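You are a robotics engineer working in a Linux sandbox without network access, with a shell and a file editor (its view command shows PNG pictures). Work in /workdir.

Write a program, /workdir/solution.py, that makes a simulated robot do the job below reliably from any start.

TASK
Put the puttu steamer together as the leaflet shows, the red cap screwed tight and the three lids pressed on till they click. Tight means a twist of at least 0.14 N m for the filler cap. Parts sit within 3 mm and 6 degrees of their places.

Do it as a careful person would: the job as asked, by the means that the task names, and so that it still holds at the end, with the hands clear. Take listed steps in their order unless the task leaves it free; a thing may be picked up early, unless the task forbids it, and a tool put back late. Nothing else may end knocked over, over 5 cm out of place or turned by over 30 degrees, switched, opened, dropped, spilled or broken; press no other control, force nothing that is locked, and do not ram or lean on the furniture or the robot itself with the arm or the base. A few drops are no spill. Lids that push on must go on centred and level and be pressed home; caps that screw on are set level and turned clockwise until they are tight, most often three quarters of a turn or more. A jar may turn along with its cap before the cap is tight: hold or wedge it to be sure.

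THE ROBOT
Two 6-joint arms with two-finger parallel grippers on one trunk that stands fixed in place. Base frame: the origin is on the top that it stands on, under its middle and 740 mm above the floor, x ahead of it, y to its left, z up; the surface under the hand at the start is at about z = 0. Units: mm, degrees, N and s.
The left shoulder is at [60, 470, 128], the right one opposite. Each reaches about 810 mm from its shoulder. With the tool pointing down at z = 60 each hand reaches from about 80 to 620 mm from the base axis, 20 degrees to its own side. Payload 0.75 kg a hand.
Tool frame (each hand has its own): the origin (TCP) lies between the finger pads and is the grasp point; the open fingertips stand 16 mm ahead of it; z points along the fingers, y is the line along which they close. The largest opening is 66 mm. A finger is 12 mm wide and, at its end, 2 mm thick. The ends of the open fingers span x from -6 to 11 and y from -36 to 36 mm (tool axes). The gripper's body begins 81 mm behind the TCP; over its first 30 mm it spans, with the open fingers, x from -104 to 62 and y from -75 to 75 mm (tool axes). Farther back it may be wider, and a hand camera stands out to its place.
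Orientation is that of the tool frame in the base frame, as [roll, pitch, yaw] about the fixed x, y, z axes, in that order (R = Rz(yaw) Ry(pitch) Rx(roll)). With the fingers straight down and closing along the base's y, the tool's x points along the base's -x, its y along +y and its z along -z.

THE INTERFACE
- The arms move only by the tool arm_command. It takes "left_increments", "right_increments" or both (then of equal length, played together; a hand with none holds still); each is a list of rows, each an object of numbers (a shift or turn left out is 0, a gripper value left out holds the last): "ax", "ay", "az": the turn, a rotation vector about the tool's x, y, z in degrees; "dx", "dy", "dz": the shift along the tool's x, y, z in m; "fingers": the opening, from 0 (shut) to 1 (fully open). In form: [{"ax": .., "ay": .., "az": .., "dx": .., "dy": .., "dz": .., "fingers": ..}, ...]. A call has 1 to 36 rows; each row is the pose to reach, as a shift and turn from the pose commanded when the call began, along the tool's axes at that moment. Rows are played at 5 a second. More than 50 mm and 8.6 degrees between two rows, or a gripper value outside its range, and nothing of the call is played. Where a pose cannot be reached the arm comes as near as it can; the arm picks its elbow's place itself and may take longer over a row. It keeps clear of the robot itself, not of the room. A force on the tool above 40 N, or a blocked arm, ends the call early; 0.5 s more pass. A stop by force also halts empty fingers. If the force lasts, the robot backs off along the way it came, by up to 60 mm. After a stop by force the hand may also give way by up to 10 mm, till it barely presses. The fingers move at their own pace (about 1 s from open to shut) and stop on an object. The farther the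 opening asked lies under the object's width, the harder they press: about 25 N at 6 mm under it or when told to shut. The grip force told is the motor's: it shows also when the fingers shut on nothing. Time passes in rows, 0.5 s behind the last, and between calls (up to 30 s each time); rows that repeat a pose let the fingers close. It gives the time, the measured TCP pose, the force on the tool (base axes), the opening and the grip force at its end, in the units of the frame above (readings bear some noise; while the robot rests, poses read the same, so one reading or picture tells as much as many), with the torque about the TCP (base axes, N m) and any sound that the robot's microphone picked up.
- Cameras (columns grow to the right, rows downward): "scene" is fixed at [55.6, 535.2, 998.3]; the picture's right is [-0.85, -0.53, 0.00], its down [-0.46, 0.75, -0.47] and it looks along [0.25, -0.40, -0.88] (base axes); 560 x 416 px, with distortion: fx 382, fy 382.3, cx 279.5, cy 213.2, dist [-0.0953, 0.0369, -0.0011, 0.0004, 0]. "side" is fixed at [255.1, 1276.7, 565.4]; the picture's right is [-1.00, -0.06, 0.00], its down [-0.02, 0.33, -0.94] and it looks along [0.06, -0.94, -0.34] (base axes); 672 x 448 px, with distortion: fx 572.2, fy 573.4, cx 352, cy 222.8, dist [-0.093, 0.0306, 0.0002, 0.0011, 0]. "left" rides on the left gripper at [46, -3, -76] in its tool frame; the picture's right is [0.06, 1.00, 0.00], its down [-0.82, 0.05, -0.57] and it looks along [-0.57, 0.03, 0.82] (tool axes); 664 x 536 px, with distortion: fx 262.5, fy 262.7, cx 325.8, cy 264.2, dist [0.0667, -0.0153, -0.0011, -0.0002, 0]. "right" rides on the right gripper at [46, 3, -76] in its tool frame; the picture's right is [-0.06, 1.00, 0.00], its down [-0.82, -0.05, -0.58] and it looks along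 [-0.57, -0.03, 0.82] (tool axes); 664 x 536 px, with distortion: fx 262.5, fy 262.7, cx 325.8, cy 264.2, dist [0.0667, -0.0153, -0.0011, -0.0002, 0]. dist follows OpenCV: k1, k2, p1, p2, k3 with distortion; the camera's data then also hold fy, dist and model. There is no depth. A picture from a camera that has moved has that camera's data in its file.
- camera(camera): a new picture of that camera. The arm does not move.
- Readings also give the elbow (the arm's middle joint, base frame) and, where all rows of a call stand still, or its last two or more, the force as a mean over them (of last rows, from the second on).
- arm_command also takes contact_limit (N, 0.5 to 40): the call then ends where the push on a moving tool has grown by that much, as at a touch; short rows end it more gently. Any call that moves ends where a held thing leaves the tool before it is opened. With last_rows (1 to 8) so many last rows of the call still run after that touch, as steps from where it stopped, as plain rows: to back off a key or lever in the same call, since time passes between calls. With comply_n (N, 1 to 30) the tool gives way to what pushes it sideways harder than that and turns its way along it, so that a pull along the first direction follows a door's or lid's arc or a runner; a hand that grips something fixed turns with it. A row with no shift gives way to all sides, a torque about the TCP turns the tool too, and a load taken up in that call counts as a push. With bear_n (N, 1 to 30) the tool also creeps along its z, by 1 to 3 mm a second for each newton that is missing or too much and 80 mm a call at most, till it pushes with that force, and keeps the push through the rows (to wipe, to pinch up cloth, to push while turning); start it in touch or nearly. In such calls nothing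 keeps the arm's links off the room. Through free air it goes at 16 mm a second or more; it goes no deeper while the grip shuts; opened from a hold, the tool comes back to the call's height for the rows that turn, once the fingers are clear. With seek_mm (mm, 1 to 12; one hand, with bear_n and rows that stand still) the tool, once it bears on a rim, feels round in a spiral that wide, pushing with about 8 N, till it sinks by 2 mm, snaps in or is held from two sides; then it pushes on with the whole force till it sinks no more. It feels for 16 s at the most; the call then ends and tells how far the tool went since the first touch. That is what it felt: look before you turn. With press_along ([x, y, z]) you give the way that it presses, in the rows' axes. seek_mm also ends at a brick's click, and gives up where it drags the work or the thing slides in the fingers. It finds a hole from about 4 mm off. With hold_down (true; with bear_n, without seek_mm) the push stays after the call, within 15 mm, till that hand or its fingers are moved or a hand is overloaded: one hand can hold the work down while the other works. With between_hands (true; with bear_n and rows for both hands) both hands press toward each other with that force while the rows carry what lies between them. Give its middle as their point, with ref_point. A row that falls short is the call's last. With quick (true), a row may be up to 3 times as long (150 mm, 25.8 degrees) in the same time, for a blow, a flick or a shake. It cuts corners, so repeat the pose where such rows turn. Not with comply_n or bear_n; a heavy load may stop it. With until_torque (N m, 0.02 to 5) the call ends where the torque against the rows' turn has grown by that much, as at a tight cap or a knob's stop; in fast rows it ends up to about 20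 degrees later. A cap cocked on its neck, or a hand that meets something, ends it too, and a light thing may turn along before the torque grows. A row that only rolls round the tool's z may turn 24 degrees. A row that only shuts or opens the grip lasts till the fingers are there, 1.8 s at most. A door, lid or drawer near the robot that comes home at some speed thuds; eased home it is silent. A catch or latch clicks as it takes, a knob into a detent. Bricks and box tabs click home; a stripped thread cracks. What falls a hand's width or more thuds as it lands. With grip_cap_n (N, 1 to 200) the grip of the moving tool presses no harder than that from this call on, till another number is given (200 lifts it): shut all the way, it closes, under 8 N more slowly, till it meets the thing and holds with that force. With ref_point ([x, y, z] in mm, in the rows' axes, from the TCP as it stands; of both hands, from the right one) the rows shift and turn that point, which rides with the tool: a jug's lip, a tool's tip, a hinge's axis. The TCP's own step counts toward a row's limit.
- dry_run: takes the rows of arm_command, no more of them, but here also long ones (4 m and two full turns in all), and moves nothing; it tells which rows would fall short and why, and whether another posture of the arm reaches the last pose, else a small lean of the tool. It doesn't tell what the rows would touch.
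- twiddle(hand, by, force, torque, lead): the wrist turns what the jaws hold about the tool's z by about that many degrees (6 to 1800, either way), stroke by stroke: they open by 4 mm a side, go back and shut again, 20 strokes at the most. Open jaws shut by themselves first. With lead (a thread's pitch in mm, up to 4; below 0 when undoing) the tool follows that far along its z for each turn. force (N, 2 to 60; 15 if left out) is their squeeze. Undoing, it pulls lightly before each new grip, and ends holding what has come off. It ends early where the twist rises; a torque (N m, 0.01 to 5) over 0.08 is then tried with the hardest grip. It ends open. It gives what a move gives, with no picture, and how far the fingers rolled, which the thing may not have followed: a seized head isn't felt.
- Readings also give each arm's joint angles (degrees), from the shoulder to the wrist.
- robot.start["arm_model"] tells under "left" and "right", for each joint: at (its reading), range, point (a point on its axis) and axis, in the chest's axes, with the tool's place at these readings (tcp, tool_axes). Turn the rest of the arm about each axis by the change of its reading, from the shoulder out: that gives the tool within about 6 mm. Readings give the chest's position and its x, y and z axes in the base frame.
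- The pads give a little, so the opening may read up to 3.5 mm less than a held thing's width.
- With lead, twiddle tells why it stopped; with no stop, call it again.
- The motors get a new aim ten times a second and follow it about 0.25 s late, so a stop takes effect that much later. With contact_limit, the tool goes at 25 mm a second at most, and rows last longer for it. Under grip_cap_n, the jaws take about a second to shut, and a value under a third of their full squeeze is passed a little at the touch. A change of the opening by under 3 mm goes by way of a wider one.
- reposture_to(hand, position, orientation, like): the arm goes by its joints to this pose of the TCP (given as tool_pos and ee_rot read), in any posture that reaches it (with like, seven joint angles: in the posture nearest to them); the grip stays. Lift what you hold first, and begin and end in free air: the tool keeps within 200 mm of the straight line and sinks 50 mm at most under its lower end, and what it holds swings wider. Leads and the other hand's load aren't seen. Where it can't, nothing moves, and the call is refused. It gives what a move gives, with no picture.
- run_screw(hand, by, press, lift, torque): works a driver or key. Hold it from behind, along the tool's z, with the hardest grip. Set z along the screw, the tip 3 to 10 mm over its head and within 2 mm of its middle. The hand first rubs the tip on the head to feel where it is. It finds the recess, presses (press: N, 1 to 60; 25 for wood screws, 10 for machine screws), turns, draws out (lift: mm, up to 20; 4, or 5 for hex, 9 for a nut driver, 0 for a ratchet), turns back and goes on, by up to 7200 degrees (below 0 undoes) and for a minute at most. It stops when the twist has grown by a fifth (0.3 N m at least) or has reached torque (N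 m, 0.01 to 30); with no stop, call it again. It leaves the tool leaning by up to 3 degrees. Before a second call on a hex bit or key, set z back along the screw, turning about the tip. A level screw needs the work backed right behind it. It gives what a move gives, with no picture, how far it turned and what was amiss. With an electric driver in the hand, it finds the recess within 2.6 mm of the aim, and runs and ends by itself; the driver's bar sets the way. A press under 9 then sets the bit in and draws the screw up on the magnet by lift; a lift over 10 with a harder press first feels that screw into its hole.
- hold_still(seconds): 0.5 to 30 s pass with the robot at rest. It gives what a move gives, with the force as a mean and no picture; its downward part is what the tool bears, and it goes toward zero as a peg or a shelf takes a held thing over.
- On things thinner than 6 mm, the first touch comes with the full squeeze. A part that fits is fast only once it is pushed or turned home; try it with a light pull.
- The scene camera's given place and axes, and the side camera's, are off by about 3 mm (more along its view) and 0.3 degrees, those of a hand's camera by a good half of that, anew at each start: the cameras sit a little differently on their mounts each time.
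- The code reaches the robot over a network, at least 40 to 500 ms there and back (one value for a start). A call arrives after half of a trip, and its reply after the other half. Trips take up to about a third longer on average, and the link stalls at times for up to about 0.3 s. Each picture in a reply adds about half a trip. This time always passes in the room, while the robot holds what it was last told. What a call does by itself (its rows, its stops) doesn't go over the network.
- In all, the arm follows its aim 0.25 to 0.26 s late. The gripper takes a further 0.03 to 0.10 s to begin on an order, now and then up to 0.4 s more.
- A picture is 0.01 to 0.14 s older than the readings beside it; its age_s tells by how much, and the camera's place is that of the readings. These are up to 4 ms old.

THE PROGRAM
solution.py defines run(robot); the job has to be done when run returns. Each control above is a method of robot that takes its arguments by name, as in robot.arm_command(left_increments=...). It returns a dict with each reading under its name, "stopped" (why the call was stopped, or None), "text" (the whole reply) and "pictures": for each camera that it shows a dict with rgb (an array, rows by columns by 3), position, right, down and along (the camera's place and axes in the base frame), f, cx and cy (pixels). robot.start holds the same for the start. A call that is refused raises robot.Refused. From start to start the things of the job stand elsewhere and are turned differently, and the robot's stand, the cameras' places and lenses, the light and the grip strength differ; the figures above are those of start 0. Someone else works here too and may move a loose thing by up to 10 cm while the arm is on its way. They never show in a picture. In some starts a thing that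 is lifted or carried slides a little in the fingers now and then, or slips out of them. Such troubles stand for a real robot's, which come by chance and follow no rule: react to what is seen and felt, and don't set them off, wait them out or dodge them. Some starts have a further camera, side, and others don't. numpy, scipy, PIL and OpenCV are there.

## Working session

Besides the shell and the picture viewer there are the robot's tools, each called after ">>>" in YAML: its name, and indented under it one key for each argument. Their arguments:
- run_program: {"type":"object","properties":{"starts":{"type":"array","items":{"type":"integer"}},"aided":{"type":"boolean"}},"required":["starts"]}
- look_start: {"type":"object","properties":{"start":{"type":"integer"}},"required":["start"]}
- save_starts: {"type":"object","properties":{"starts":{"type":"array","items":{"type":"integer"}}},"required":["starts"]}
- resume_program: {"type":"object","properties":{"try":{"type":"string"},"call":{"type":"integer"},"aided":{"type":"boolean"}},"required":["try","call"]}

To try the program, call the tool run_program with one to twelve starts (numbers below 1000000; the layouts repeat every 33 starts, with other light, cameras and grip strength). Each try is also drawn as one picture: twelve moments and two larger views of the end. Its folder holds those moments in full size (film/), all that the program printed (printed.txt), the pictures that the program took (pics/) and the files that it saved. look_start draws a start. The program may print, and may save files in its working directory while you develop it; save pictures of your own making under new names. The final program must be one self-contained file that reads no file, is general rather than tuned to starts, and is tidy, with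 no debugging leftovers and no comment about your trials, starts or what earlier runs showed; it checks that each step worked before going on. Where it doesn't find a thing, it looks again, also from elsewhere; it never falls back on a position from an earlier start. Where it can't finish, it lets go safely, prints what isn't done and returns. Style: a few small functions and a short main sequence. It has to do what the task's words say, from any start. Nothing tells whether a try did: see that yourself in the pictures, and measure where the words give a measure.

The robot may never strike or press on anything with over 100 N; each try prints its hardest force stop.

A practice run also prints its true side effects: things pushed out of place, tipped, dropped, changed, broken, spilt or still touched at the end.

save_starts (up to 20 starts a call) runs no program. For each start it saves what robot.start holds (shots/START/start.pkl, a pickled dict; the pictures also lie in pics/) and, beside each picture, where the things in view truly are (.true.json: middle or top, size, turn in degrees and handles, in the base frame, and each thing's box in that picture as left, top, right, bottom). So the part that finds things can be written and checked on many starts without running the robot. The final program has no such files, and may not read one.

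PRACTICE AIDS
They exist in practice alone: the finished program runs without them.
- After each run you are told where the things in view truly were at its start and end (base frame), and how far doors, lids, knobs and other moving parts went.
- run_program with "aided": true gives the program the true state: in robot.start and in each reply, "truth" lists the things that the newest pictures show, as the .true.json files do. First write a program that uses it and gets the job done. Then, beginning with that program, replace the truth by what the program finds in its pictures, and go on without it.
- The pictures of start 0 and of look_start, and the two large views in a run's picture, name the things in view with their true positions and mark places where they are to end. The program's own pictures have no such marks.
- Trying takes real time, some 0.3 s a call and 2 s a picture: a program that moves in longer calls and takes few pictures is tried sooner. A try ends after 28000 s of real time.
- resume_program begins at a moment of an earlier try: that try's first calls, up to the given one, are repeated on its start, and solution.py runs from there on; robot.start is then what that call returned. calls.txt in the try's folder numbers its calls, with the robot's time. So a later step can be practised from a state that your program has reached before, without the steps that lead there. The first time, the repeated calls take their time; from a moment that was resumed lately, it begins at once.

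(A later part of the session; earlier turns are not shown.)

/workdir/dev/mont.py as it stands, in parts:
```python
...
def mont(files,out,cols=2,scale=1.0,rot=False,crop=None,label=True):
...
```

```bash
cd /workdir
cat > dev/kin.py <<'E'
import numpy as np
from scipy.spatial.transform import Rotation as Rot
def pose(r, h):
    return np.array(r[h+'_tool_pos'], float), Rot.from_euler('xyz', r[h+'_ee_rot'], degrees=True).as_matrix()
def fk_model(m,q):
    R=np.eye(3);t=np.zeros(3);axes=[];pts=[]
    for j in range(7):
        a=np.array(m['axis'][j]);p=np.array(m['point'][j])
        if not a.any(): continue
        a/=np.linalg.norm(a)
        axes.append(R@a);pts.append(R@p+t+[0,0,128])
        Rj=Rot.from_rotvec(a*np.radians(q[j]-m['at'][j])).as_matrix()
        t=R@(p-Rj@p)+t;R=R@Rj
    return R@np.array(m['tcp'])+t+[0,0,128],R@np.array(m['tool_axes']).T,np.array(axes),np.array(pts)
E
cat > dev/a1.py <<'E'
import pickle,numpy as np,sys
sys.path.insert(0,'dev');from kin import *
np.set_printoptions(precision=2,suppress=True,linewidth=200)
L=pickle.load(open('runs/005_start1/log.pkl','rb'))
M=L[0]['r']['arm_model']
for h in ('left','right'):
    p,R,a,pts=fk_model(M[h],[0]*7);print(h,p,R,a,pts,sep='\n')
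E=[]
for e in L:
    if e['kind']=='go':
        h=e['hand'];p,R=pose(e['r'],h);p2,R2,_,_=fk_model(M[h],e['r'][h+'_joint angles'])
        E.append(np.r_[p-p2,Rot.from_matrix(R@R2.T).as_rotvec(degrees=True)])
print(np.mean(E,0),np.std(E,0),np.abs(E).max(0))
k=0
for e in L:
    if e['kind']=='go' and e['hand']=='left':
        k+=1
        if 12<k<31: continue
        h=e['hand'];p,R=pose(e['r'],h)
        print(e['cmd'][0],p-e['cmd'][0],Rot.from_matrix(R@e['cmd'][1].T).as_rotvec(degrees=True),e['r'][h+'_ft_force'],e['r'][h+'_joint angles'])
for e in L:
    if e['kind']=='pic' and e['hand']=='left':
        p,R=pose(e['r'],'left');c=e['pic']
        print(R.T@(c['position']-p),R.T@c['right'],R.T@c['down'],R.T@c['along']);break
E
python3 dev/a1.py
```

```text
left
[119.63 470.02 927.83]
[[ 1.  0. -0.]
 [-0.  1. -0.]
 [ 0. -0.  1.]]
[[ 0.  0. -1.]
 [-0.  1.  0.]
 [-0.  1.  0.]
 [ 0.  0. -1.]
 [ 0.  1.  0.]
 [ 0.  0. -1.]]
[[ 60.   470.    80.  ]
 [ 60.   470.   128.  ]
 [119.58 469.99 428.08]
 [119.65 470.   628.08]
 [119.63 470.   728.08]
 [119.7  470.07 832.81]]
right
[ 119.51 -469.92  927.72]
[[ 1. -0. -0.]
 [ 0.  1. -0.]
 [ 0.  0.  1.]]
[[ 0.  0.  1.]
 [-0.  1.  0.]
 [-0.  1. -0.]
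 [ 0. -0.  1.]
 [-0.  1.  0.]
 [ 0. -0.  1.]]
[[  60.   -470.     80.  ]
 [  60.   -470.    128.  ]
 [ 119.57 -469.96  428.03]
 [ 119.61 -469.95  628.02]
 [ 119.58 -469.97  727.97]
 [ 119.57 -469.98  832.7 ]]
[ 0.04 -0.1  -0.01 -0.01  0.   -0.02] [0.2  0.2  0.29 0.05 0.05 0.04] [0.54 0.56 0.71 0.13 0.13 0.12]
[180.   430.   241.18] [ 1.1   0.   -0.58] [ 0.34  0.03 -0.29] [3.2, -0.4, 2.3] [-2.3, -37.1, 0.0, 122.0, 13.7, 108.2, 34.9]
[280.   430.   232.33] [-3.7   1.7  -5.73] [-0.07  1.32  0.55] [-4.7, 0.0, -3.1] [-1.7, -25.9, 0.0, 116.4, 13.0, 91.7, 26.2]
[380.   430.   265.35] [-1.7   1.4  -6.45] [0.32 1.25 0.68] [-7.9, 0.2, -3.9] [3.5, 2.2, 0.0, 82.8, 5.7, 109.5, 5.6]
[450.   430.   235.35] [-3.2  -0.5  -7.25] [0.24 1.36 0.07] [-7.4, 0.1, -1.6] [2.5, 6.8, 0.0, 81.8, 6.7, 93.2, -37.4]
[180.   300.   265.04] [ 0.    2.   -4.34] [ 0.87  0.47 -0.21] [-0.7, 5.5, -3.2] [62.6, -15.4, 0.0, 103.3, -9.2, 113.5, 3.4]
[280.   300.   262.48] [-4.2   0.8  -5.48] [ 0.81  1.39 -0.68] [-4.0, 3.4, -3.8] [46.8, -15.1, 0.0, 101.4, -12.0, 95.8, 26.9]
[380.   300.   241.61] [-2.3   0.4  -7.81] [0.67 0.96 0.2 ] [-6.0, 3.9, -4.2] [28.2, 0.9, 0.0, 87.8, -0.1, 92.5, -26.9]
[450.   300.   267.67] [-1.2  -0.6  -8.77] [ 0.57  1.27 -0.47] [-8.5, 4.0, -5.5] [23.7, 14.9, 0.0, 64.4, 0.0, 102.2, 20.3]
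[180.   170.   193.96] [-0.3   1.1  -4.26] [ 0.95  0.56 -0.19] [1.7, -3.4, 3.2] [72.6, -9.0, 0.0, 107.9, -7.3, 77.5, 35.9]
[280.   170.   275.26] [-1.5   0.6  -6.86] [ 1.04  0.54 -0.45] [-6.1, 7.4, -5.2] [50.4, 13.0, 0.0, 66.7, 7.1, 115.0, 29.3]
[380.   170.   241.09] [-1.    0.1  -8.19] [ 0.88  1.   -0.45] [-9.1, 7.9, -4.7] [40.6, 28.8, 0.0, 49.3, 6.5, 117.3, 41.2]
[450.   170.   268.71] [-0.7  -1.   -8.81] [1.1  1.2  0.08] [-9.6, 6.5, -6.0] [37.8, 36.1, 0.0, 29.4, -0.2, 116.2, -15.6]
[300. 200. 300.] [  7.6 110.  -43.9] [  0.41   3.89 -48.94] [-1.4, 0.9, -3.9] [32.8, -9.6, 0.0, 95.4, 0.1, 97.9, -16.2]
[302. 200. 300.] [  6.5 109.4 -41.4] [  0.38   3.57 -48.95] [-4.5, 2.8, -5.3] [32.8, -9.6, 0.0, 94.9, 0.1, 98.1, -16.2]
[304. 200. 300.] [  5.9 108.4 -41.2] [  0.34   3.47 -48.95] [-4.7, 3.9, -3.4] [32.8, -9.3, 0.0, 94.6, 0.1, 98.1, -16.2]
[306. 200. 300.] [  4.6 106.6 -40.5] [  0.29   3.38 -48.96] [-4.2, 2.9, -4.8] [33.0, -9.0, 0.0, 94.2, 0.1, 98.1, -16.0]
[308. 200. 300.] [  3.6 105.4 -41.2] [  0.34   3.47 -48.95] [-3.1, 3.5, -2.9] [33.0, -8.7, 0.0, 94.0, 0.1, 98.1, -16.0]
[310. 200. 300.] [  2.7 103.7 -40.7] [  0.39   3.34 -48.96] [-3.5, 4.1, -4.5] [33.3, -8.4, 0.0, 93.6, 0.1, 98.1, -15.7]
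[312. 200. 300.] [  2.  102.8 -41.5] [  0.38   3.57 -48.95] [-5.0, 3.5, -4.2] [33.3, -8.0, 0.0, 93.3, 0.1, 98.1, -15.7]
[310. 200. 300.] [  4.1 102.7 -41.3] [  0.34   3.47 -48.95] [-1.1, 1.9, -2.1] [33.3, -8.0, 0.0, 93.3, 0.1, 98.1, -15.7]
[308. 200. 300.] [  6.1 102.6 -41.3] [  0.34   3.47 -48.95] [2.7, 0.0, 0.7] [33.3, -8.0, 0.0, 93.3, 0.1, 98.1, -15.7]
[306. 200. 300.] [  7.9 102.6 -40.7] [  0.39   3.34 -48.96] [4.2, -3.5, 1.7] [33.3, -8.1, 0.0, 93.3, 0.1, 98.1, -15.7]
[304. 200. 300.] [  7.9 103.8 -40.5] [  0.39   3.34 -48.96] [4.4, -2.9, 3.4] [33.3, -8.6, 0.0, 93.7, 0.1, 98.1, -15.7]
[302. 200. 300.] [  8.4 104.8 -40.1] [  0.34   3.24 -48.96] [4.0, -3.6, 2.7] [33.3, -8.9, 0.0, 94.0, 0.1, 98.1, -15.7]
[300. 200. 300.] [  9.2 105.7 -39.8] [  0.3    3.15 -48.96] [4.7, -3.7, 2.5] [33.3, -9.3, 0.0, 94.3, 0.1, 98.1, -15.7]
[298. 200. 300.] [ 10.1 107.3 -40.2] [  0.34   3.24 -48.96] [4.8, -3.5, 3.0] [33.2, -9.6, 0.0, 94.7, 0.1, 98.1, -15.8]
[296. 200. 300.] [ 10.5 108.5 -39.4] [  0.3    3.15 -48.96] [4.0, -5.0, 3.3] [33.2, -10.0, 0.0, 95.0, 0.1, 98.1, -15.8]
[294. 200. 300.] [ 10.9 110.4 -39.3] [  0.3    3.15 -48.96] [5.0, -3.5, 3.6] [33.0, -10.4, 0.0, 95.4, 0.1, 98.2, -16.0]
[297. 200. 300.] [  7.9 110.5 -39.3] [  0.3    3.15 -48.96] [-1.8, 0.1, -0.1] [33.0, -10.4, 0.0, 95.4, 0.1, 98.2, -16.0]
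[300. 200. 300.] [  5.7 110.1 -40.7] [  0.34   3.47 -48.95] [-4.5, 1.9, -3.4] [33.0, -10.1, 0.0, 95.3, 0.1, 98.2, -16.0]
[300. 202. 300.] [  6.6 108.  -40.7] [  0.34   3.47 -48.95] [-4.5, 3.1, -4.4] [32.9, -9.9, 0.0, 95.2, 0.1, 98.2, -16.1]
[300. 204. 300.] [  8.1 107.4 -40.7] [  0.34   3.47 -48.95] [-4.4, 0.8, -2.9] [32.5, -9.9, 0.0, 95.1, 0.1, 98.2, -16.5]
[300. 206. 300.] [  9.3 106.9 -40.6] [  0.33   3.47 -48.85] [-4.1, 1.8, -3.3] [32.1, -9.9, 0.0, 95.1, 0.1, 98.2, -16.8]
[300. 208. 300.] [ 10.5 105.9 -41. ] [  0.38   3.57 -48.85] [-5.8, 1.5, -3.9] [31.8, -9.6, 0.0, 95.0, 0.1, 98.2, -17.1]
[300. 210. 300.] [ 12.5 105.5 -41.2] [  0.24   3.52 -48.95] [-4.4, 1.8, -2.9] [31.3, -9.6, 0.0, 94.9, 0.1, 98.1, -17.6]
[300. 212. 300.] [ 13.8 104.4 -42. ] [  0.29   3.61 -48.95] [-5.6, 1.8, -3.9] [31.1, -9.4, 0.0, 94.8, 0.1, 98.1, -17.9]
[300. 210. 300.] [ 13.9 106.4 -41.8] [  0.24   3.52 -48.95] [-2.3, 1.9, -1.4] [31.1, -9.4, 0.0, 94.8, 0.1, 98.1, -17.9]
[300. 208. 300.] [ 13.7 107.9 -41.6] [  0.24   3.52 -48.95] [-1.4, 2.1, -2.8] [31.2, -9.4, 0.0, 94.8, 0.1, 98.1, -17.8]
[300. 206. 300.] [ 12.7 107.8 -41.3] [  0.34   3.47 -48.95] [-0.3, 0.8, -2.3] [31.7, -9.4, 0.0, 94.7, 0.1, 98.1, -17.3]
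[300. 204. 300.] [ 11.7 108.2 -41.2] [  0.34   3.47 -48.95] [2.4, -0.1, 0.6] [32.0, -9.4, 0.0, 94.7, 0.1, 98.1, -17.0]
[300. 202. 300.] [ 10.7 109.  -41.2] [  0.34   3.47 -48.95] [1.7, -0.1, -0.1] [32.3, -9.4, 0.0, 94.7, 0.1, 98.1, -16.7]
[300. 200. 300.] [  9.3 109.  -40.9] [  0.34   3.47 -48.95] [1.7, -1.0, -0.3] [32.8, -9.4, 0.0, 94.7, 0.1, 98.1, -16.2]
[300. 198. 300.] [  8.5 109.8 -41.2] [  0.43   3.43 -48.96] [4.0, -1.7, 3.0] [33.0, -9.4, 0.0, 94.8, 0.1, 98.1, -16.0]
[300. 196. 300.] [  7.3 109.8 -41.1] [  0.43   3.43 -48.96] [4.6, -2.2, 3.4] [33.5, -9.5, 0.0, 94.8, 0.1, 98.1, -15.5]
[300. 194. 300.] [  6.  110.7 -40.8] [  0.39   3.34 -48.96] [4.8, -1.9, 3.6] [33.9, -9.6, 0.0, 94.8, 0.1, 98.1, -15.1]
[300. 197. 300.] [  6.  107.9 -40.8] [  0.38   3.34 -48.86] [2.6, -2.3, 1.8] [33.8, -9.6, 0.0, 94.8, 0.1, 98.1, -15.1]
[300. 200. 300.] [  7.5 107.1 -40.7] [  0.38   3.34 -48.86] [1.0, -1.6, 0.1] [33.2, -9.6, 0.0, 94.8, 0.1, 98.1, -15.7]
[300. 200. 302.] [  6.7 107.7 -42.5] [  0.38   3.57 -48.85] [-1.5, 0.9, -2.8] [33.2, -9.6, 0.0, 94.8, 0.1, 98.3, -15.7]
[300. 200. 304.] [  6.  108.4 -43.1] [  0.46   3.75 -48.85] [-3.8, 1.0, -4.4] [33.2, -9.6, 0.0, 94.5, 0.1, 98.8, -15.7]
[300. 200. 306.] [  6.1 108.7 -43.7] [  0.51   3.85 -48.95] [-3.1, 1.1, -3.7] [33.2, -9.6, 0.0, 94.3, 0.1, 99.1, -15.8]
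[300. 200. 308.] [  6.4 108.6 -42.4] [  0.38   3.57 -48.95] [-4.2, 1.4, -3.8] [33.2, -9.6, 0.0, 93.7, 0.1, 99.5, -15.8]
[300. 200. 310.] [  6.1 108.8 -42.5] [  0.42   3.66 -48.95] [-3.5, 2.1, -4.1] [33.1, -9.6, 0.0, 93.3, 0.1, 100.0, -15.8]
[300. 200. 312.] [  6.1 108.8 -42.2] [  0.38   3.57 -48.95] [-4.6, 1.6, -4.2] [33.1, -9.6, 0.0, 92.8, 0.1, 100.3, -15.8]
[300. 200. 310.] [  6.4 108.7 -40. ] [  0.43   3.43 -48.96] [-1.9, 1.5, -0.8] [33.1, -9.6, 0.0, 92.7, 0.1, 100.3, -15.8]
[300. 200. 308.] [  8.2 107.5 -37.7] [  0.31   2.92 -48.87] [2.4, -1.4, 3.0] [33.1, -9.6, 0.0, 92.8, 0.1, 99.7, -15.8]
[300. 200. 306.] [  8.2 107.6 -37.5] [  0.31   2.92 -48.87] [3.0, -1.9, 3.1] [33.1, -9.6, 0.0, 93.1, 0.1, 99.4, -15.8]
[300. 200. 304.] [  8.5 107.4 -37.3] [  0.26   2.82 -48.87] [2.3, -0.8, 4.0] [33.1, -9.6, 0.0, 93.4, 0.1, 99.1, -15.8]
[300. 200. 302.] [  8.4 107.4 -37.7] [  0.35   3.01 -48.87] [2.8, -2.4, 4.3] [33.1, -9.6, 0.0, 93.9, 0.1, 98.7, -15.8]
[300. 200. 300.] [  8.5 107.4 -38.7] [  0.35   3.01 -48.87] [4.0, -2.0, 3.1] [33.1, -9.6, 0.0, 94.4, 0.1, 98.2, -15.8]
[300. 200. 298.] [  8.3 107.4 -38.6] [  0.35   3.01 -48.87] [3.4, -2.9, 4.2] [33.1, -9.6, 0.0, 94.8, 0.1, 97.9, -15.8]
[300. 200. 296.] [  8.5 107.6 -38.6] [  0.39   3.11 -48.87] [3.9, -2.8, 3.3] [33.1, -9.7, 0.0, 95.2, 0.1, 97.5, -15.8]
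[300. 200. 294.] [  8.4 107.5 -39. ] [  0.3    3.15 -48.86] [2.6, -2.4, 4.6] [33.1, -9.7, 0.0, 95.7, 0.1, 97.1, -15.8]
[300. 200. 297.] [  7.6 108.1 -41.7] [  0.43   3.43 -48.86] [0.8, -0.8, -1.2] [33.1, -9.7, 0.0, 95.7, 0.1, 97.4, -15.8]
[300. 200. 300.] [  6.5 108.7 -43. ] [  0.46   3.75 -48.85] [-3.3, 1.7, -3.5] [33.1, -9.7, 0.0, 95.4, 0.1, 98.0, -15.8]
[300. 470. 320.] [210.6  15.2 -45.7] [ -0.5    3.39 -48.74] [-10.9, -0.1, -6.8] [-1.5, 24.4, 0.0, 46.7, -1.1, 112.1, -50.7]
[ 46.41  -3.08 -75.84] [ 0.06  1.   -0.  ] [-0.82  0.05 -0.58] [-0.57  0.04  0.82]
```

```bash
cd /workdir; cat > dev/geo.py <<'E'
import numpy as np, cv2
from scipy.spatial.transform import Rotation as Rot
def camT(c):
    R=np.stack([c['right'],c['down'],c['along']],1); u,s,v=np.linalg.svd(R)
    return u@v,np.array(c['position'],float)
def proj(c,R,p,X):
    Y=(np.asarray(X,float)-p)@R
    z=np.maximum(Y[...,2],1e-3); x=Y[...,0]/z;y=Y[...,1]/z
    k1,k2,p1,p2,_=c['dist'];r2=x*x+y*y;rr=np.minimum(r2,3.);g=1+k1*rr+k2*rr*rr
    u=x*g+2*p1*x*y+p2*(rr+2*x*x);v=y*g+p1*(rr+2*y*y)+2*p2*x*y
    return np.stack([c['f']*u+c['cx'],c['fy']*v+c['cy']],-1)
def Rz(a): return Rot.from_euler('z',a,degrees=True).as_matrix()
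def circle(r,z,c=(0,0),n=48):
    a=np.linspace(0,2*np.pi,n,endpoint=False);return np.stack([c[0]+r*np.cos(a),c[1]+r*np.sin(a),z+0*a],1)
def draw(im,uv,col=(255,0,255),s=1):
    for u,v in uv:
        if 0<=u<im.shape[1]/s and 0<=v<im.shape[0]/s: cv2.circle(im,(int(round(((u+.5)*s-.5)*16)),int(round(((v+.5)*s-.5)*16))),12,col,-1,cv2.LINE_AA,4)
E
cat > dev/a2.py <<'E'
import pickle,numpy as np,sys
sys.path.insert(0,'dev');from kin import *;from geo import *;from mont import mont
L=pickle.load(open('runs/005_start1/log.pkl','rb'))
P=[e for e in L if e['kind']=='pic']
T={}
for e in P:
    for t in e['truth']: T[(t['name'],tuple(t['centre']))]=t
ims=[]
for e in P[1::10]:
    c=e['pic'];R,p=camT(c);im=c['rgb'].copy()
    for t in T.values():
        C=np.array(t['centre']);sx,sy,sz=t['size']
        if 'board' in t['name']:
            k=np.linspace(-1,1,30);o=np.ones(30)
            X=np.concatenate([np.stack([a*sx/2,b*sy/2,o*6],1) for a,b in((k,o),(k,-o),(o,k),(-o,k))])@Rz(t['yaw']).T+C
        elif 'leaf' in t['name']: continue
        elif 'sieve' in t['name']: X=circle(sy/2,-sz/2)+C
        else: X=circle(sy/2,sz/2)+C
        draw(im,proj(c,R,p,X[(X-p)@R[:,2]>10]))
    ims.append(im)
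mont(ims,'view/a.png',3)
E
python3 dev/a2.py
```

```text
(no output)
```

View /workdir/view/a.png

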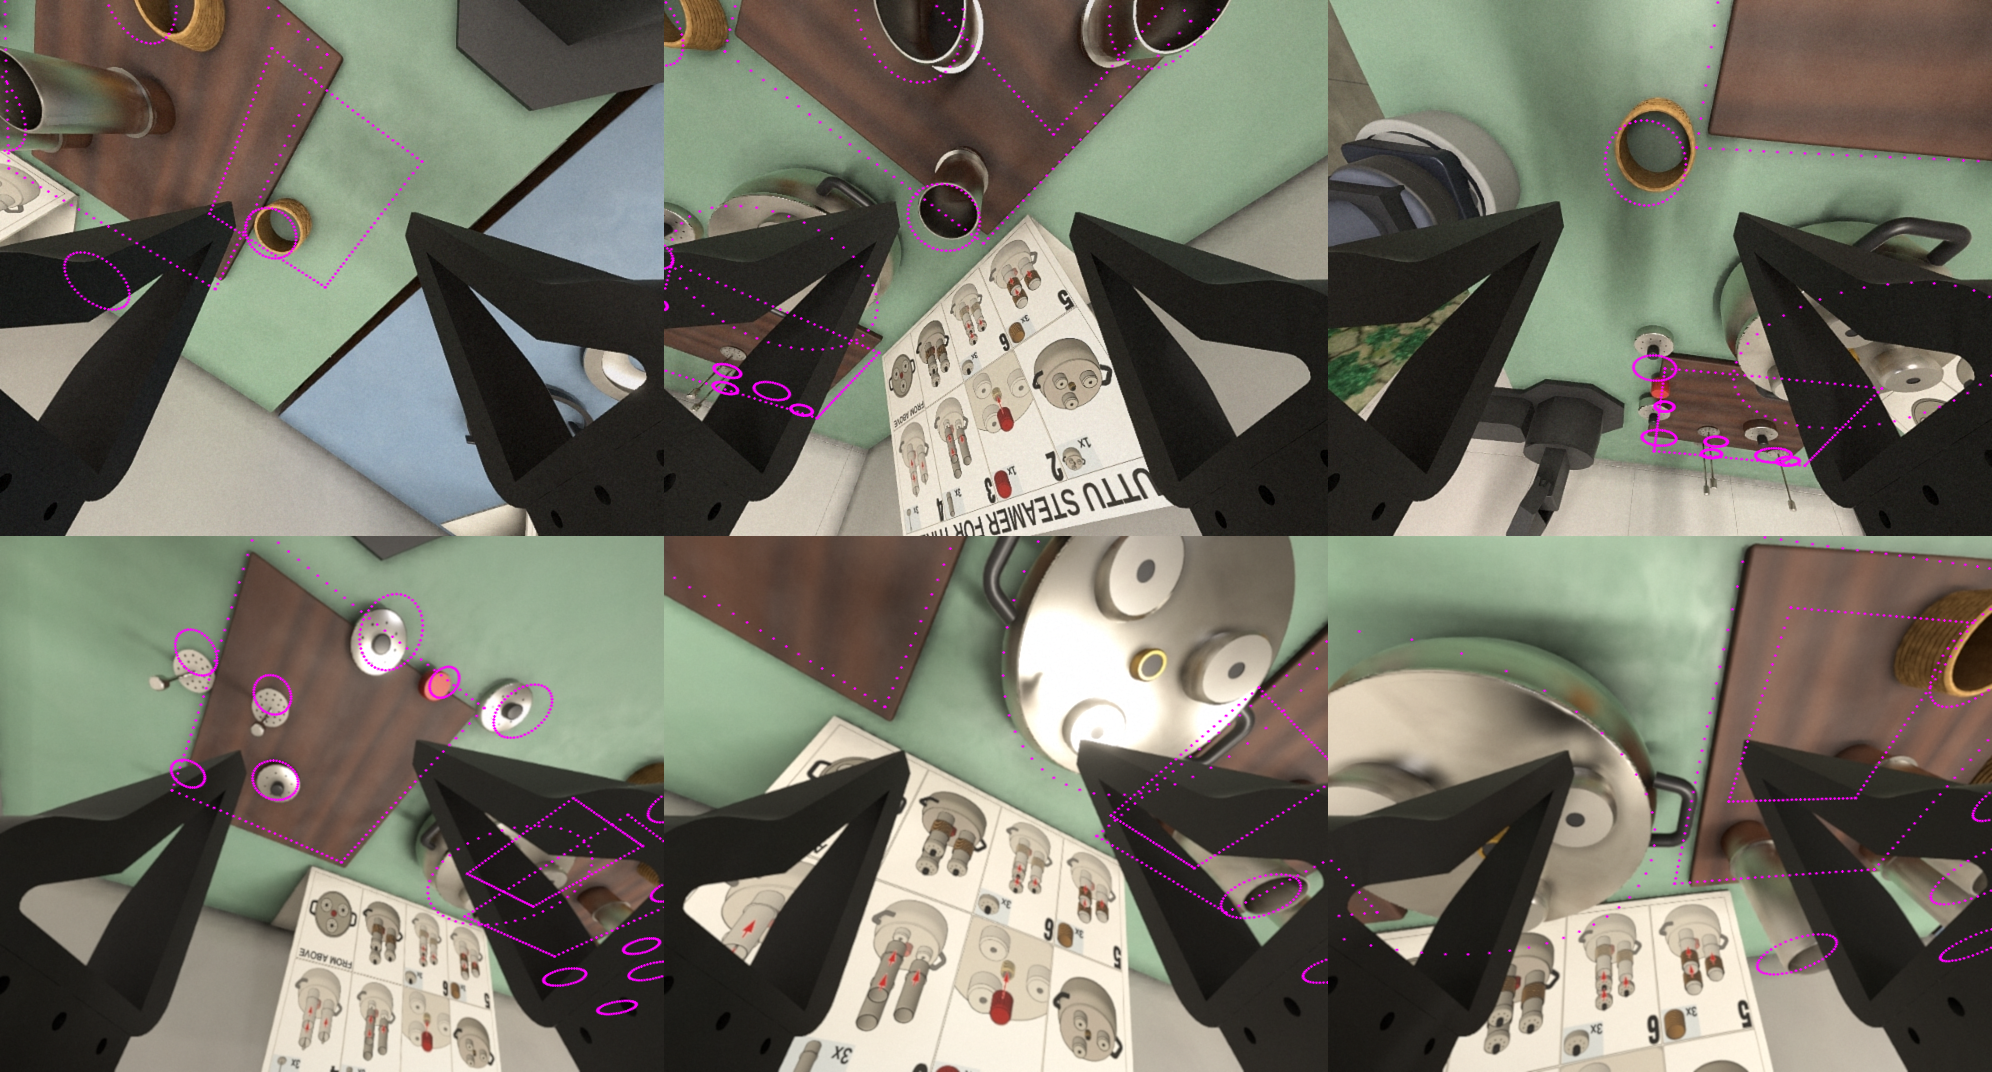

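```bash
cd /workdir; cat > dev/sfm.py <<'E'
import pickle,numpy as np,sys,cv2,itertools
sys.path.insert(0,'dev');from kin import *;from geo import *;from mont import mont
run=sys.argv[1]
L=pickle.load(open(f'runs/{run}/log.pkl','rb'))
P=[e for e in L if e['kind']=='pic']
mask={}
for h in('left','right'):
    m=np.percentile([e['pic']['rgb'].max(2) for e in P if e['hand']==h],80,axis=0)<60
    mask[h]=255-cv2.dilate(m.astype(np.uint8)*255,np.ones((13,13)))
sift=cv2.SIFT_create(3000,contrastThreshold=0.012)
F=[]
for e in P:
    c=e['pic'];g=cv2.cvtColor(c['rgb'],cv2.COLOR_RGB2GRAY)
    k,d=sift.detectAndCompute(g,mask[e['hand']])
    uv=np.array([x.pt for x in k])-0.25
    K=np.array([[c['f'],0,c['cx']],[0,c['fy'],c['cy']],[0,0,1]])
    n=cv2.undistortPoints(uv[:,None],K,c['dist'])[:,0]
    d=np.sqrt(d/d.sum(1,keepdims=True))
    F.append((n,d,np.array([x.size for x in k])))
print([len(f[0]) for f in F])
Ms=[]
for i,j in itertools.combinations(range(len(P)),2):
    Ri,pi=camT(P[i]['pic']);Rj,pj=camT(P[j]['pic'])
    S=F[i][1]@F[j][1].T
    b=S.argmax(1);s1=S.max(1);S2=S.copy();S2[np.arange(len(b)),b]=0;s2=S2.max(1)
    ok=(S.argmax(0)[b]==np.arange(len(b)))&((1-s1)<0.6*(1-s2))
    a=np.nonzero(ok)[0];b=b[ok]
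    if len(a)<12: continue
    E,inl=cv2.findEssentialMat(F[i][0][a],F[j][0][b],np.eye(3),cv2.RANSAC,0.999,1.0/262)
    if inl is None or inl.sum()<12: continue
    inl=inl[:,0]>0;Ms.append((i,j,a[inl],b[inl]))
print(len(Ms),sum(len(m[2]) for m in Ms))
cnt=np.zeros(len(P),int)
for i,j,a,b in Ms: cnt[i]+=len(a);cnt[j]+=len(a)
print(cnt)
pickle.dump((F,Ms,mask),open(f'dev/sfm_{run}.pkl','wb'))
E
time python3 dev/sfm.py 005_start1
```

```text
[790, 567, 526, 785, 769, 785, 1094, 450, 1001, 848, 747, 1163, 1019, 1210, 1272, 939, 941, 946, 956, 920, 935, 960, 888, 1063, 1018, 949, 363, 803, 348, 739, 581, 970, 1085, 483, 868, 986, 1154, 923, 920, 1221, 903, 1177, 603, 753, 1003, 635, 626, 774, 822, 884, 765, 864, 802, 844, 980, 1041, 392, 914, 388, 444]
714 29412
[   0   12   39  312  302  643 1353   27 1671 1443  572 1623  225 1941
 1926  853 1863 1895 1827  119  136  130  451 1609 1100 1183   64  216
    0   85  478 1907 1749   39  646 1053 2309  624 1243 2917 1153 2212
 1249  363 2378  384  319 1490 1404  421 1639 1977  671 1696  804 2418
   50 1573   15   23]
real	1m23.173s
user	2m31.144s
sys	0m1.197s
```

```bash
cd /workdir; cat > dev/a3.py <<'E'
import pickle,numpy as np,sys,cv2
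sys.path.insert(0,'dev');from mont import mont
ims=[]
for s in [0,1,4,7,8,11,12,13,16,17,23,29]:
  st=pickle.load(open(f'shots/{s}/start.pkl','rb'))
  for h in('left','right'):
    im=cv2.GaussianBlur(st['pictures'][h]['rgb'].astype(np.float32),(0,0),1)+1
    ok=im.max(2)>35
    a=np.log(im[...,0]/im[...,1])[ok];b=np.log(im[...,2]/im[...,1])[ok]
    H,_,_=np.histogram2d(b,a,bins=200,range=[[-1.2,.8],[-.7,1.3]])
    H=np.log1p(H);H=(H/H.max()*255).astype(np.uint8);H=cv2.applyColorMap(H,cv2.COLORMAP_JET)[...,::-1].copy()
    H[120,:]//=2;H[:,70]//=2
    sel=(a<-.1)&(b<-.02)
    print(s,h,np.round([np.median(a[sel]),np.median(b[sel]),np.median(im[...,1][ok][sel])],2),end=' | ')
    ims.append(H)
  print()
mont(ims,'view/a.png',8)
E
python3 dev/a3.py
```

```text
0 left [-1.5000e-01 -1.5000e-01  1.6172e+02] | 0 right [ -0.16  -0.17 124.7 ] | 
1 left [-1.4000e-01 -1.8000e-01  1.7141e+02] | 1 right [-1.3000e-01 -1.8000e-01  1.5754e+02] | 
4 left [-1.200e-01 -1.700e-01  1.713e+02] | 4 right [-1.2000e-01 -1.8000e-01  1.5057e+02] | 
7 left [-2.0000e-01 -1.5000e-01  1.9483e+02] | 7 right [-1.6000e-01 -2.0000e-01  1.6398e+02] | 
8 left [ -0.2   -0.17 118.36] | 8 right [ -0.21  -0.15 121.79] | 
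11 left [-1.8000e-01 -1.2000e-01  1.5249e+02] | 11 right [-1.8000e-01 -1.2000e-01  1.2163e+02] | 
12 left [-2.1000e-01 -1.5000e-01  1.5515e+02] | 12 right [ -0.19  -0.16 140.51] | 
13 left [-1.1000e-01 -2.3000e-01  1.3074e+02] | 13 right [-1.2000e-01 -2.2000e-01  1.3163e+02] | 
16 left [-2.4000e-01 -1.4000e-01  1.6476e+02] | 16 right [ -0.18  -0.18 143.51] | 
17 left [-1.3000e-01 -1.7000e-01  1.7189e+02] | 17 right [-1.2000e-01 -1.5000e-01  1.5821e+02] | 
23 left [-1.3000e-01 -2.0000e-01  1.6937e+02] | 23 right [-1.1000e-01 -2.5000e-01  1.4388e+02] | 
29 left [-1.9000e-01 -1.2000e-01  1.2951e+02] | 29 right [-1.8000e-01 -1.2000e-01  1.2335e+02] | 
```

View /workdir/view/a.png

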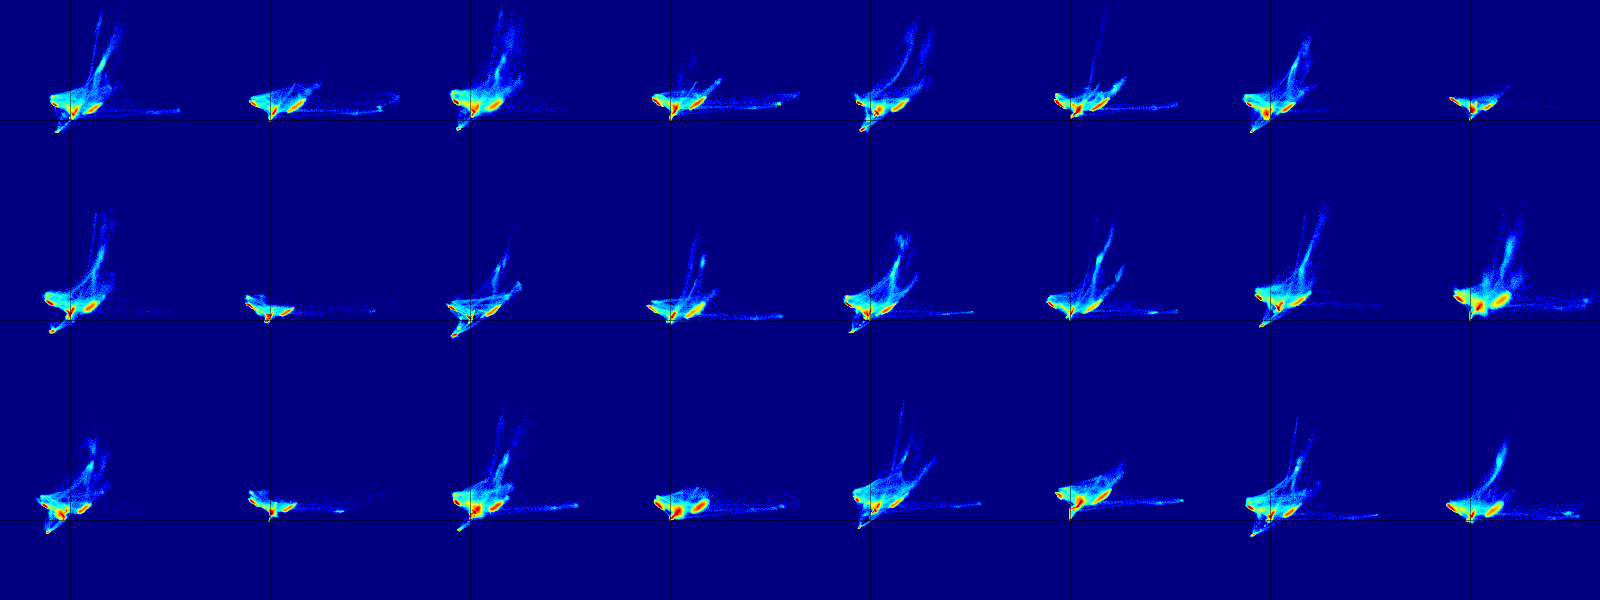

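```bash
cd /workdir; cat > dev/cal1.py <<'E'
import pickle,numpy as np,sys,cv2,itertools
from scipy.optimize import least_squares
from scipy import ndimage as ni
sys.path.insert(0,'dev');from kin import *;from geo import *;from mont import mont
np.set_printoptions(precision=2,suppress=True,linewidth=200)
def load(run):
    L=pickle.load(open(f'runs/{run}/log.pkl','rb'))
    P=[e for e in L if e['kind']=='pic'];M=L[0]['r']['arm_model']
    T={}
    for e in [L[0]['r']]+P:
        for t in e['truth']: T[(t['name'],tuple(t['centre']))]=t
    for e in P:
        h=e['hand'];c=e['pic']
        e['R'],e['p']=camT(c);e['q']=np.array(e['r'][h+'_joint angles'])
        _,_,e['ax'],e['pt']=fk_model(M[h],e['q'])
        e['tp'],e['tR']=pose(e['r'],h)
    return P,list(T.values()),M
def chroma(rgb,s=1.):
    im=cv2.GaussianBlur(rgb.astype(np.float32),(0,0),s)+2
    return np.log(im[...,0]/im[...,1]),np.log(im[...,2]/im[...,1]),im
def rays(c,uv):
    K=np.array([[c['f'],0,c['cx']],[0,c['fy'],c['cy']],[0,0,1]])
    n=cv2.undistortPointsIter(np.asarray(uv,float).reshape(-1,1,2),K,np.array(c['dist']),None,None,(3,30,1e-8))[:,0]
    return np.c_[n,np.ones(len(n))]
def board_points(e):
    a,b,im=chroma(e['pic']['rgb'])
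    sel=(a<-.06)&(b<-.05)&(im[...,1]>50)
    a0,b0=np.median(a[sel]),np.median(b[sel]);a-=a0;b-=b0
    green=(np.hypot(a,b)<.09)&(im[...,1]>45)
    brown=(a>.24)&(a<.62)&(b>-.12)&(b<.15)&(im[...,0]>25)
    k=np.ones((5,5),np.uint8)
    green=cv2.morphologyEx(green.astype(np.uint8),cv2.MORPH_OPEN,k);brown=cv2.morphologyEx(brown.astype(np.uint8),cv2.MORPH_OPEN,k)
    near=cv2.dilate(green,np.ones((11,11)))&cv2.dilate(brown,np.ones((11,11)))
    g=im[...,1]
    gx,gy=cv2.Sobel(g,cv2.CV_32F,1,0)/8,cv2.Sobel(g,cv2.CV_32F,0,1)/8;m=np.hypot(gx,gy)
    v,u=np.nonzero(near&(m>4));nx,ny=gx[v,u]/m[v,u],gy[v,u]/m[v,u]
    S=lambda I,t: ni.map_coordinates(I,[v+t*ny,u+t*nx],order=1,mode='nearest')
    m0,m1,m2=S(m,-1),m[v,u],S(m,1)
    ok=(m1>m0)&(m1>=m2)&(S(green*1.,7)>.5)&(S(brown*1.,-7)>.5)
    t=.5*(m0-m2)/np.where(ok,m0-2*m1+m2,1)
    return np.c_[u+t*nx,v+t*ny][ok]
def corrected(e,d):
    R,p=e['R'],e['p']
    for j in range(5,-1,-1):
        Q=Rot.from_rotvec(e['ax'][j]*np.radians(d[j])).as_matrix();R=Q@R;p=Q@(p-e['pt'][j])+e['pt'][j]
    return R,p
def box_dist(R,p,ray,B):
    d=ray@R.T;out=[]
    for bx,by,yaw in B:
        Q=Rz(yaw);o=(p-[bx,by,0])@Q;dd=d@Q;D=[]
        for z in (0.3,11.7):
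            t=(z-o[2])/np.minimum(dd[:,2],-1e-3);X=o[:2]+t[:,None]*dd[:,:2]
            s=np.abs(X)-[145,155];k=s.argmax(1);i=np.arange(len(k))
            sc=np.hypot(o[2]-z,(X-o[:2])[i,k])/(o[2]-z)
            D.append(s[i,k]/t/sc*262)
        out.append(np.min(D,0))
    out=np.array(out);return out[np.abs(out).argmin(0),np.arange(out.shape[1])]
if __name__=='__main__':
  run=sys.argv[1]
  P,T,M=load(run)
  B=[(t['centre'][0],t['centre'][1],t['yaw']) for t in T if t['name'] in('tube board','sieve board')];print(B)
  for e in P: e['uv']=board_points(e)[::4];e['ray']=rays(e['pic'],e['uv']) if len(e['uv']) else np.zeros((0,3))
  print([len(e['uv']) for e in P])
  ims=[]
  for h in('left','right'):
    Q=[e for e in P if e['hand']==h];x=np.zeros(6)
    f=lambda x:np.concatenate([box_dist(*corrected(e,x),e['ray'],B) for e in Q])
    for sc in(10,4,2): x=least_squares(f,x,loss='cauchy',f_scale=sc).x
    print(h,x,np.median(np.abs(f(x))))
    print(np.array([np.median(np.abs(box_dist(*corrected(e,x),e['ray'],B))) for e in Q]))
    for e in Q: e['x']=x
  pickle.dump([e['x'] for e in P],open(f'dev/x0_{run}.pkl','wb'))
  for e in P[1::10]:
    im=e['pic']['rgb'].copy();draw(im,e['uv'],(0,0,255));R,p=corrected(e,e['x'])
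    for bx,by,yaw in B:
        k=np.linspace(-1,1,30);o=np.ones(30)
        X=np.concatenate([np.stack([a*145,b*155,o*12],1) for a,b in((k,o),(k,-o),(o,k),(-o,k))])@Rz(yaw).T+[bx,by,0]
        draw(im,proj(e['pic'],R,p,X[(X-p)@R[:,2]>10]))
    ims.append(im)
  mont(ims,'view/a.png',3)
E
for r in 005_start8 005_start19 005_start1; do python3 dev/cal1.py $r; done
```

```text
[(358.0, 302.0, -89.0), (361.0, -287.0, -90.0)]
[203, 164, 143, 198, 196, 178, 216, 123, 214, 201, 140, 202, 118, 204, 116, 182, 182, 183, 198, 158, 100, 101, 228, 169, 194, 111, 151, 199, 121, 205, 131, 153, 167, 95, 205, 152, 211, 118, 128, 176, 200, 147, 128, 157, 91, 177, 175, 179, 191, 68, 176, 89, 167, 175, 177, 134, 149, 177, 42, 12]
left [-0.2  -0.61  0.19  0.8  -0.64  0.35] 0.6533773975954774
[0.91 1.17 0.41 0.43 0.53 0.51 0.93 0.7  0.25 0.77 1.25 0.48 0.63 0.91 0.55 0.91 0.46 0.52 0.51 0.62 1.36 0.73 0.91 0.52 1.13 0.27 0.19 1.39 0.57 0.65]
right [-1.47 -0.59  0.17  3.35  0.06 -1.62] 1.0424251468866998
[0.61 1.47 1.27 1.28 0.93 0.94 0.5  0.42 0.62 1.07 0.47 0.86 1.6  0.69 1.71 0.57 1.09 1.47 1.11 1.59 1.77 1.99 0.52 3.31 1.79 1.41 2.07 0.52 0.45 0.42]
[(373.0, 264.0, -90.0), (372.0, -345.0, -90.0)]
[149, 137, 148, 139, 125, 179, 206, 139, 181, 159, 163, 210, 225, 179, 147, 216, 153, 163, 158, 183, 83, 165, 144, 165, 222, 191, 154, 187, 77, 201, 127, 169, 197, 175, 232, 157, 209, 142, 145, 140, 208, 180, 138, 114, 110, 127, 152, 162, 150, 77, 193, 172, 90, 180, 164, 95, 157, 159, 157, 76]
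left [ 0.61  0.38 -0.67 -1.6  -0.18  1.44] 1.0491852784745404
[1.45 0.87 0.65 1.57 1.4  1.47 0.59 0.98 1.55 0.66 0.79 0.58 1.09 1.24 1.29 1.23 0.92 0.91 0.92 0.87 0.49 1.33 0.72 0.79 1.41 0.62 1.47 0.75 2.91 1.54]
right [-0.88  0.96 -1.21  1.8   1.96  1.4 ] 1.0065668185546035
[0.89 0.65 1.05 2.26 1.21 0.92 0.25 1.21 1.99 1.35 0.76 1.45 0.66 0.44 1.1  0.59 0.84 0.99 0.92 0.63 0.93 1.66 0.44 0.97 2.23 0.55 4.02 0.71 4.73 8.21]
[(372.0, 205.0, -90.0), (371.0, -392.0, -90.0)]
[147, 139, 131, 136, 165, 256, 235, 139, 266, 204, 184, 245, 222, 230, 156, 227, 154, 151, 144, 196, 180, 186, 214, 248, 239, 193, 163, 209, 131, 195, 103, 181, 176, 197, 246, 132, 202, 163, 203, 170, 222, 188, 154, 105, 128, 122, 138, 181, 152, 98, 182, 167, 48, 172, 166, 106, 187, 168, 162, 171]
left [-0.42 -0.77  0.59  2.02 -1.15  1.47] 1.1480606948670868
[ 0.95  1.79  2.33  3.14  1.34  1.13  0.9   1.75  1.63  0.35  1.19  1.66  1.08  1.2   0.52  0.45  1.01  0.56  2.34  0.54  0.55  0.94  0.31  0.6   3.61  0.94  2.14  1.57 14.14  3.88]
right [-0.34  0.06 -0.61  0.43  2.29  2.3 ] 1.3077176018250167
[0.82 0.89 0.62 2.24 1.51 1.48 0.68 1.02 1.05 0.56 1.93 0.98 1.22 1.48 0.37 1.66 2.22 1.49 3.85 2.06 1.59 1.03 0.54 0.93 1.36 0.98 4.18 0.92 3.68 3.42]
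```

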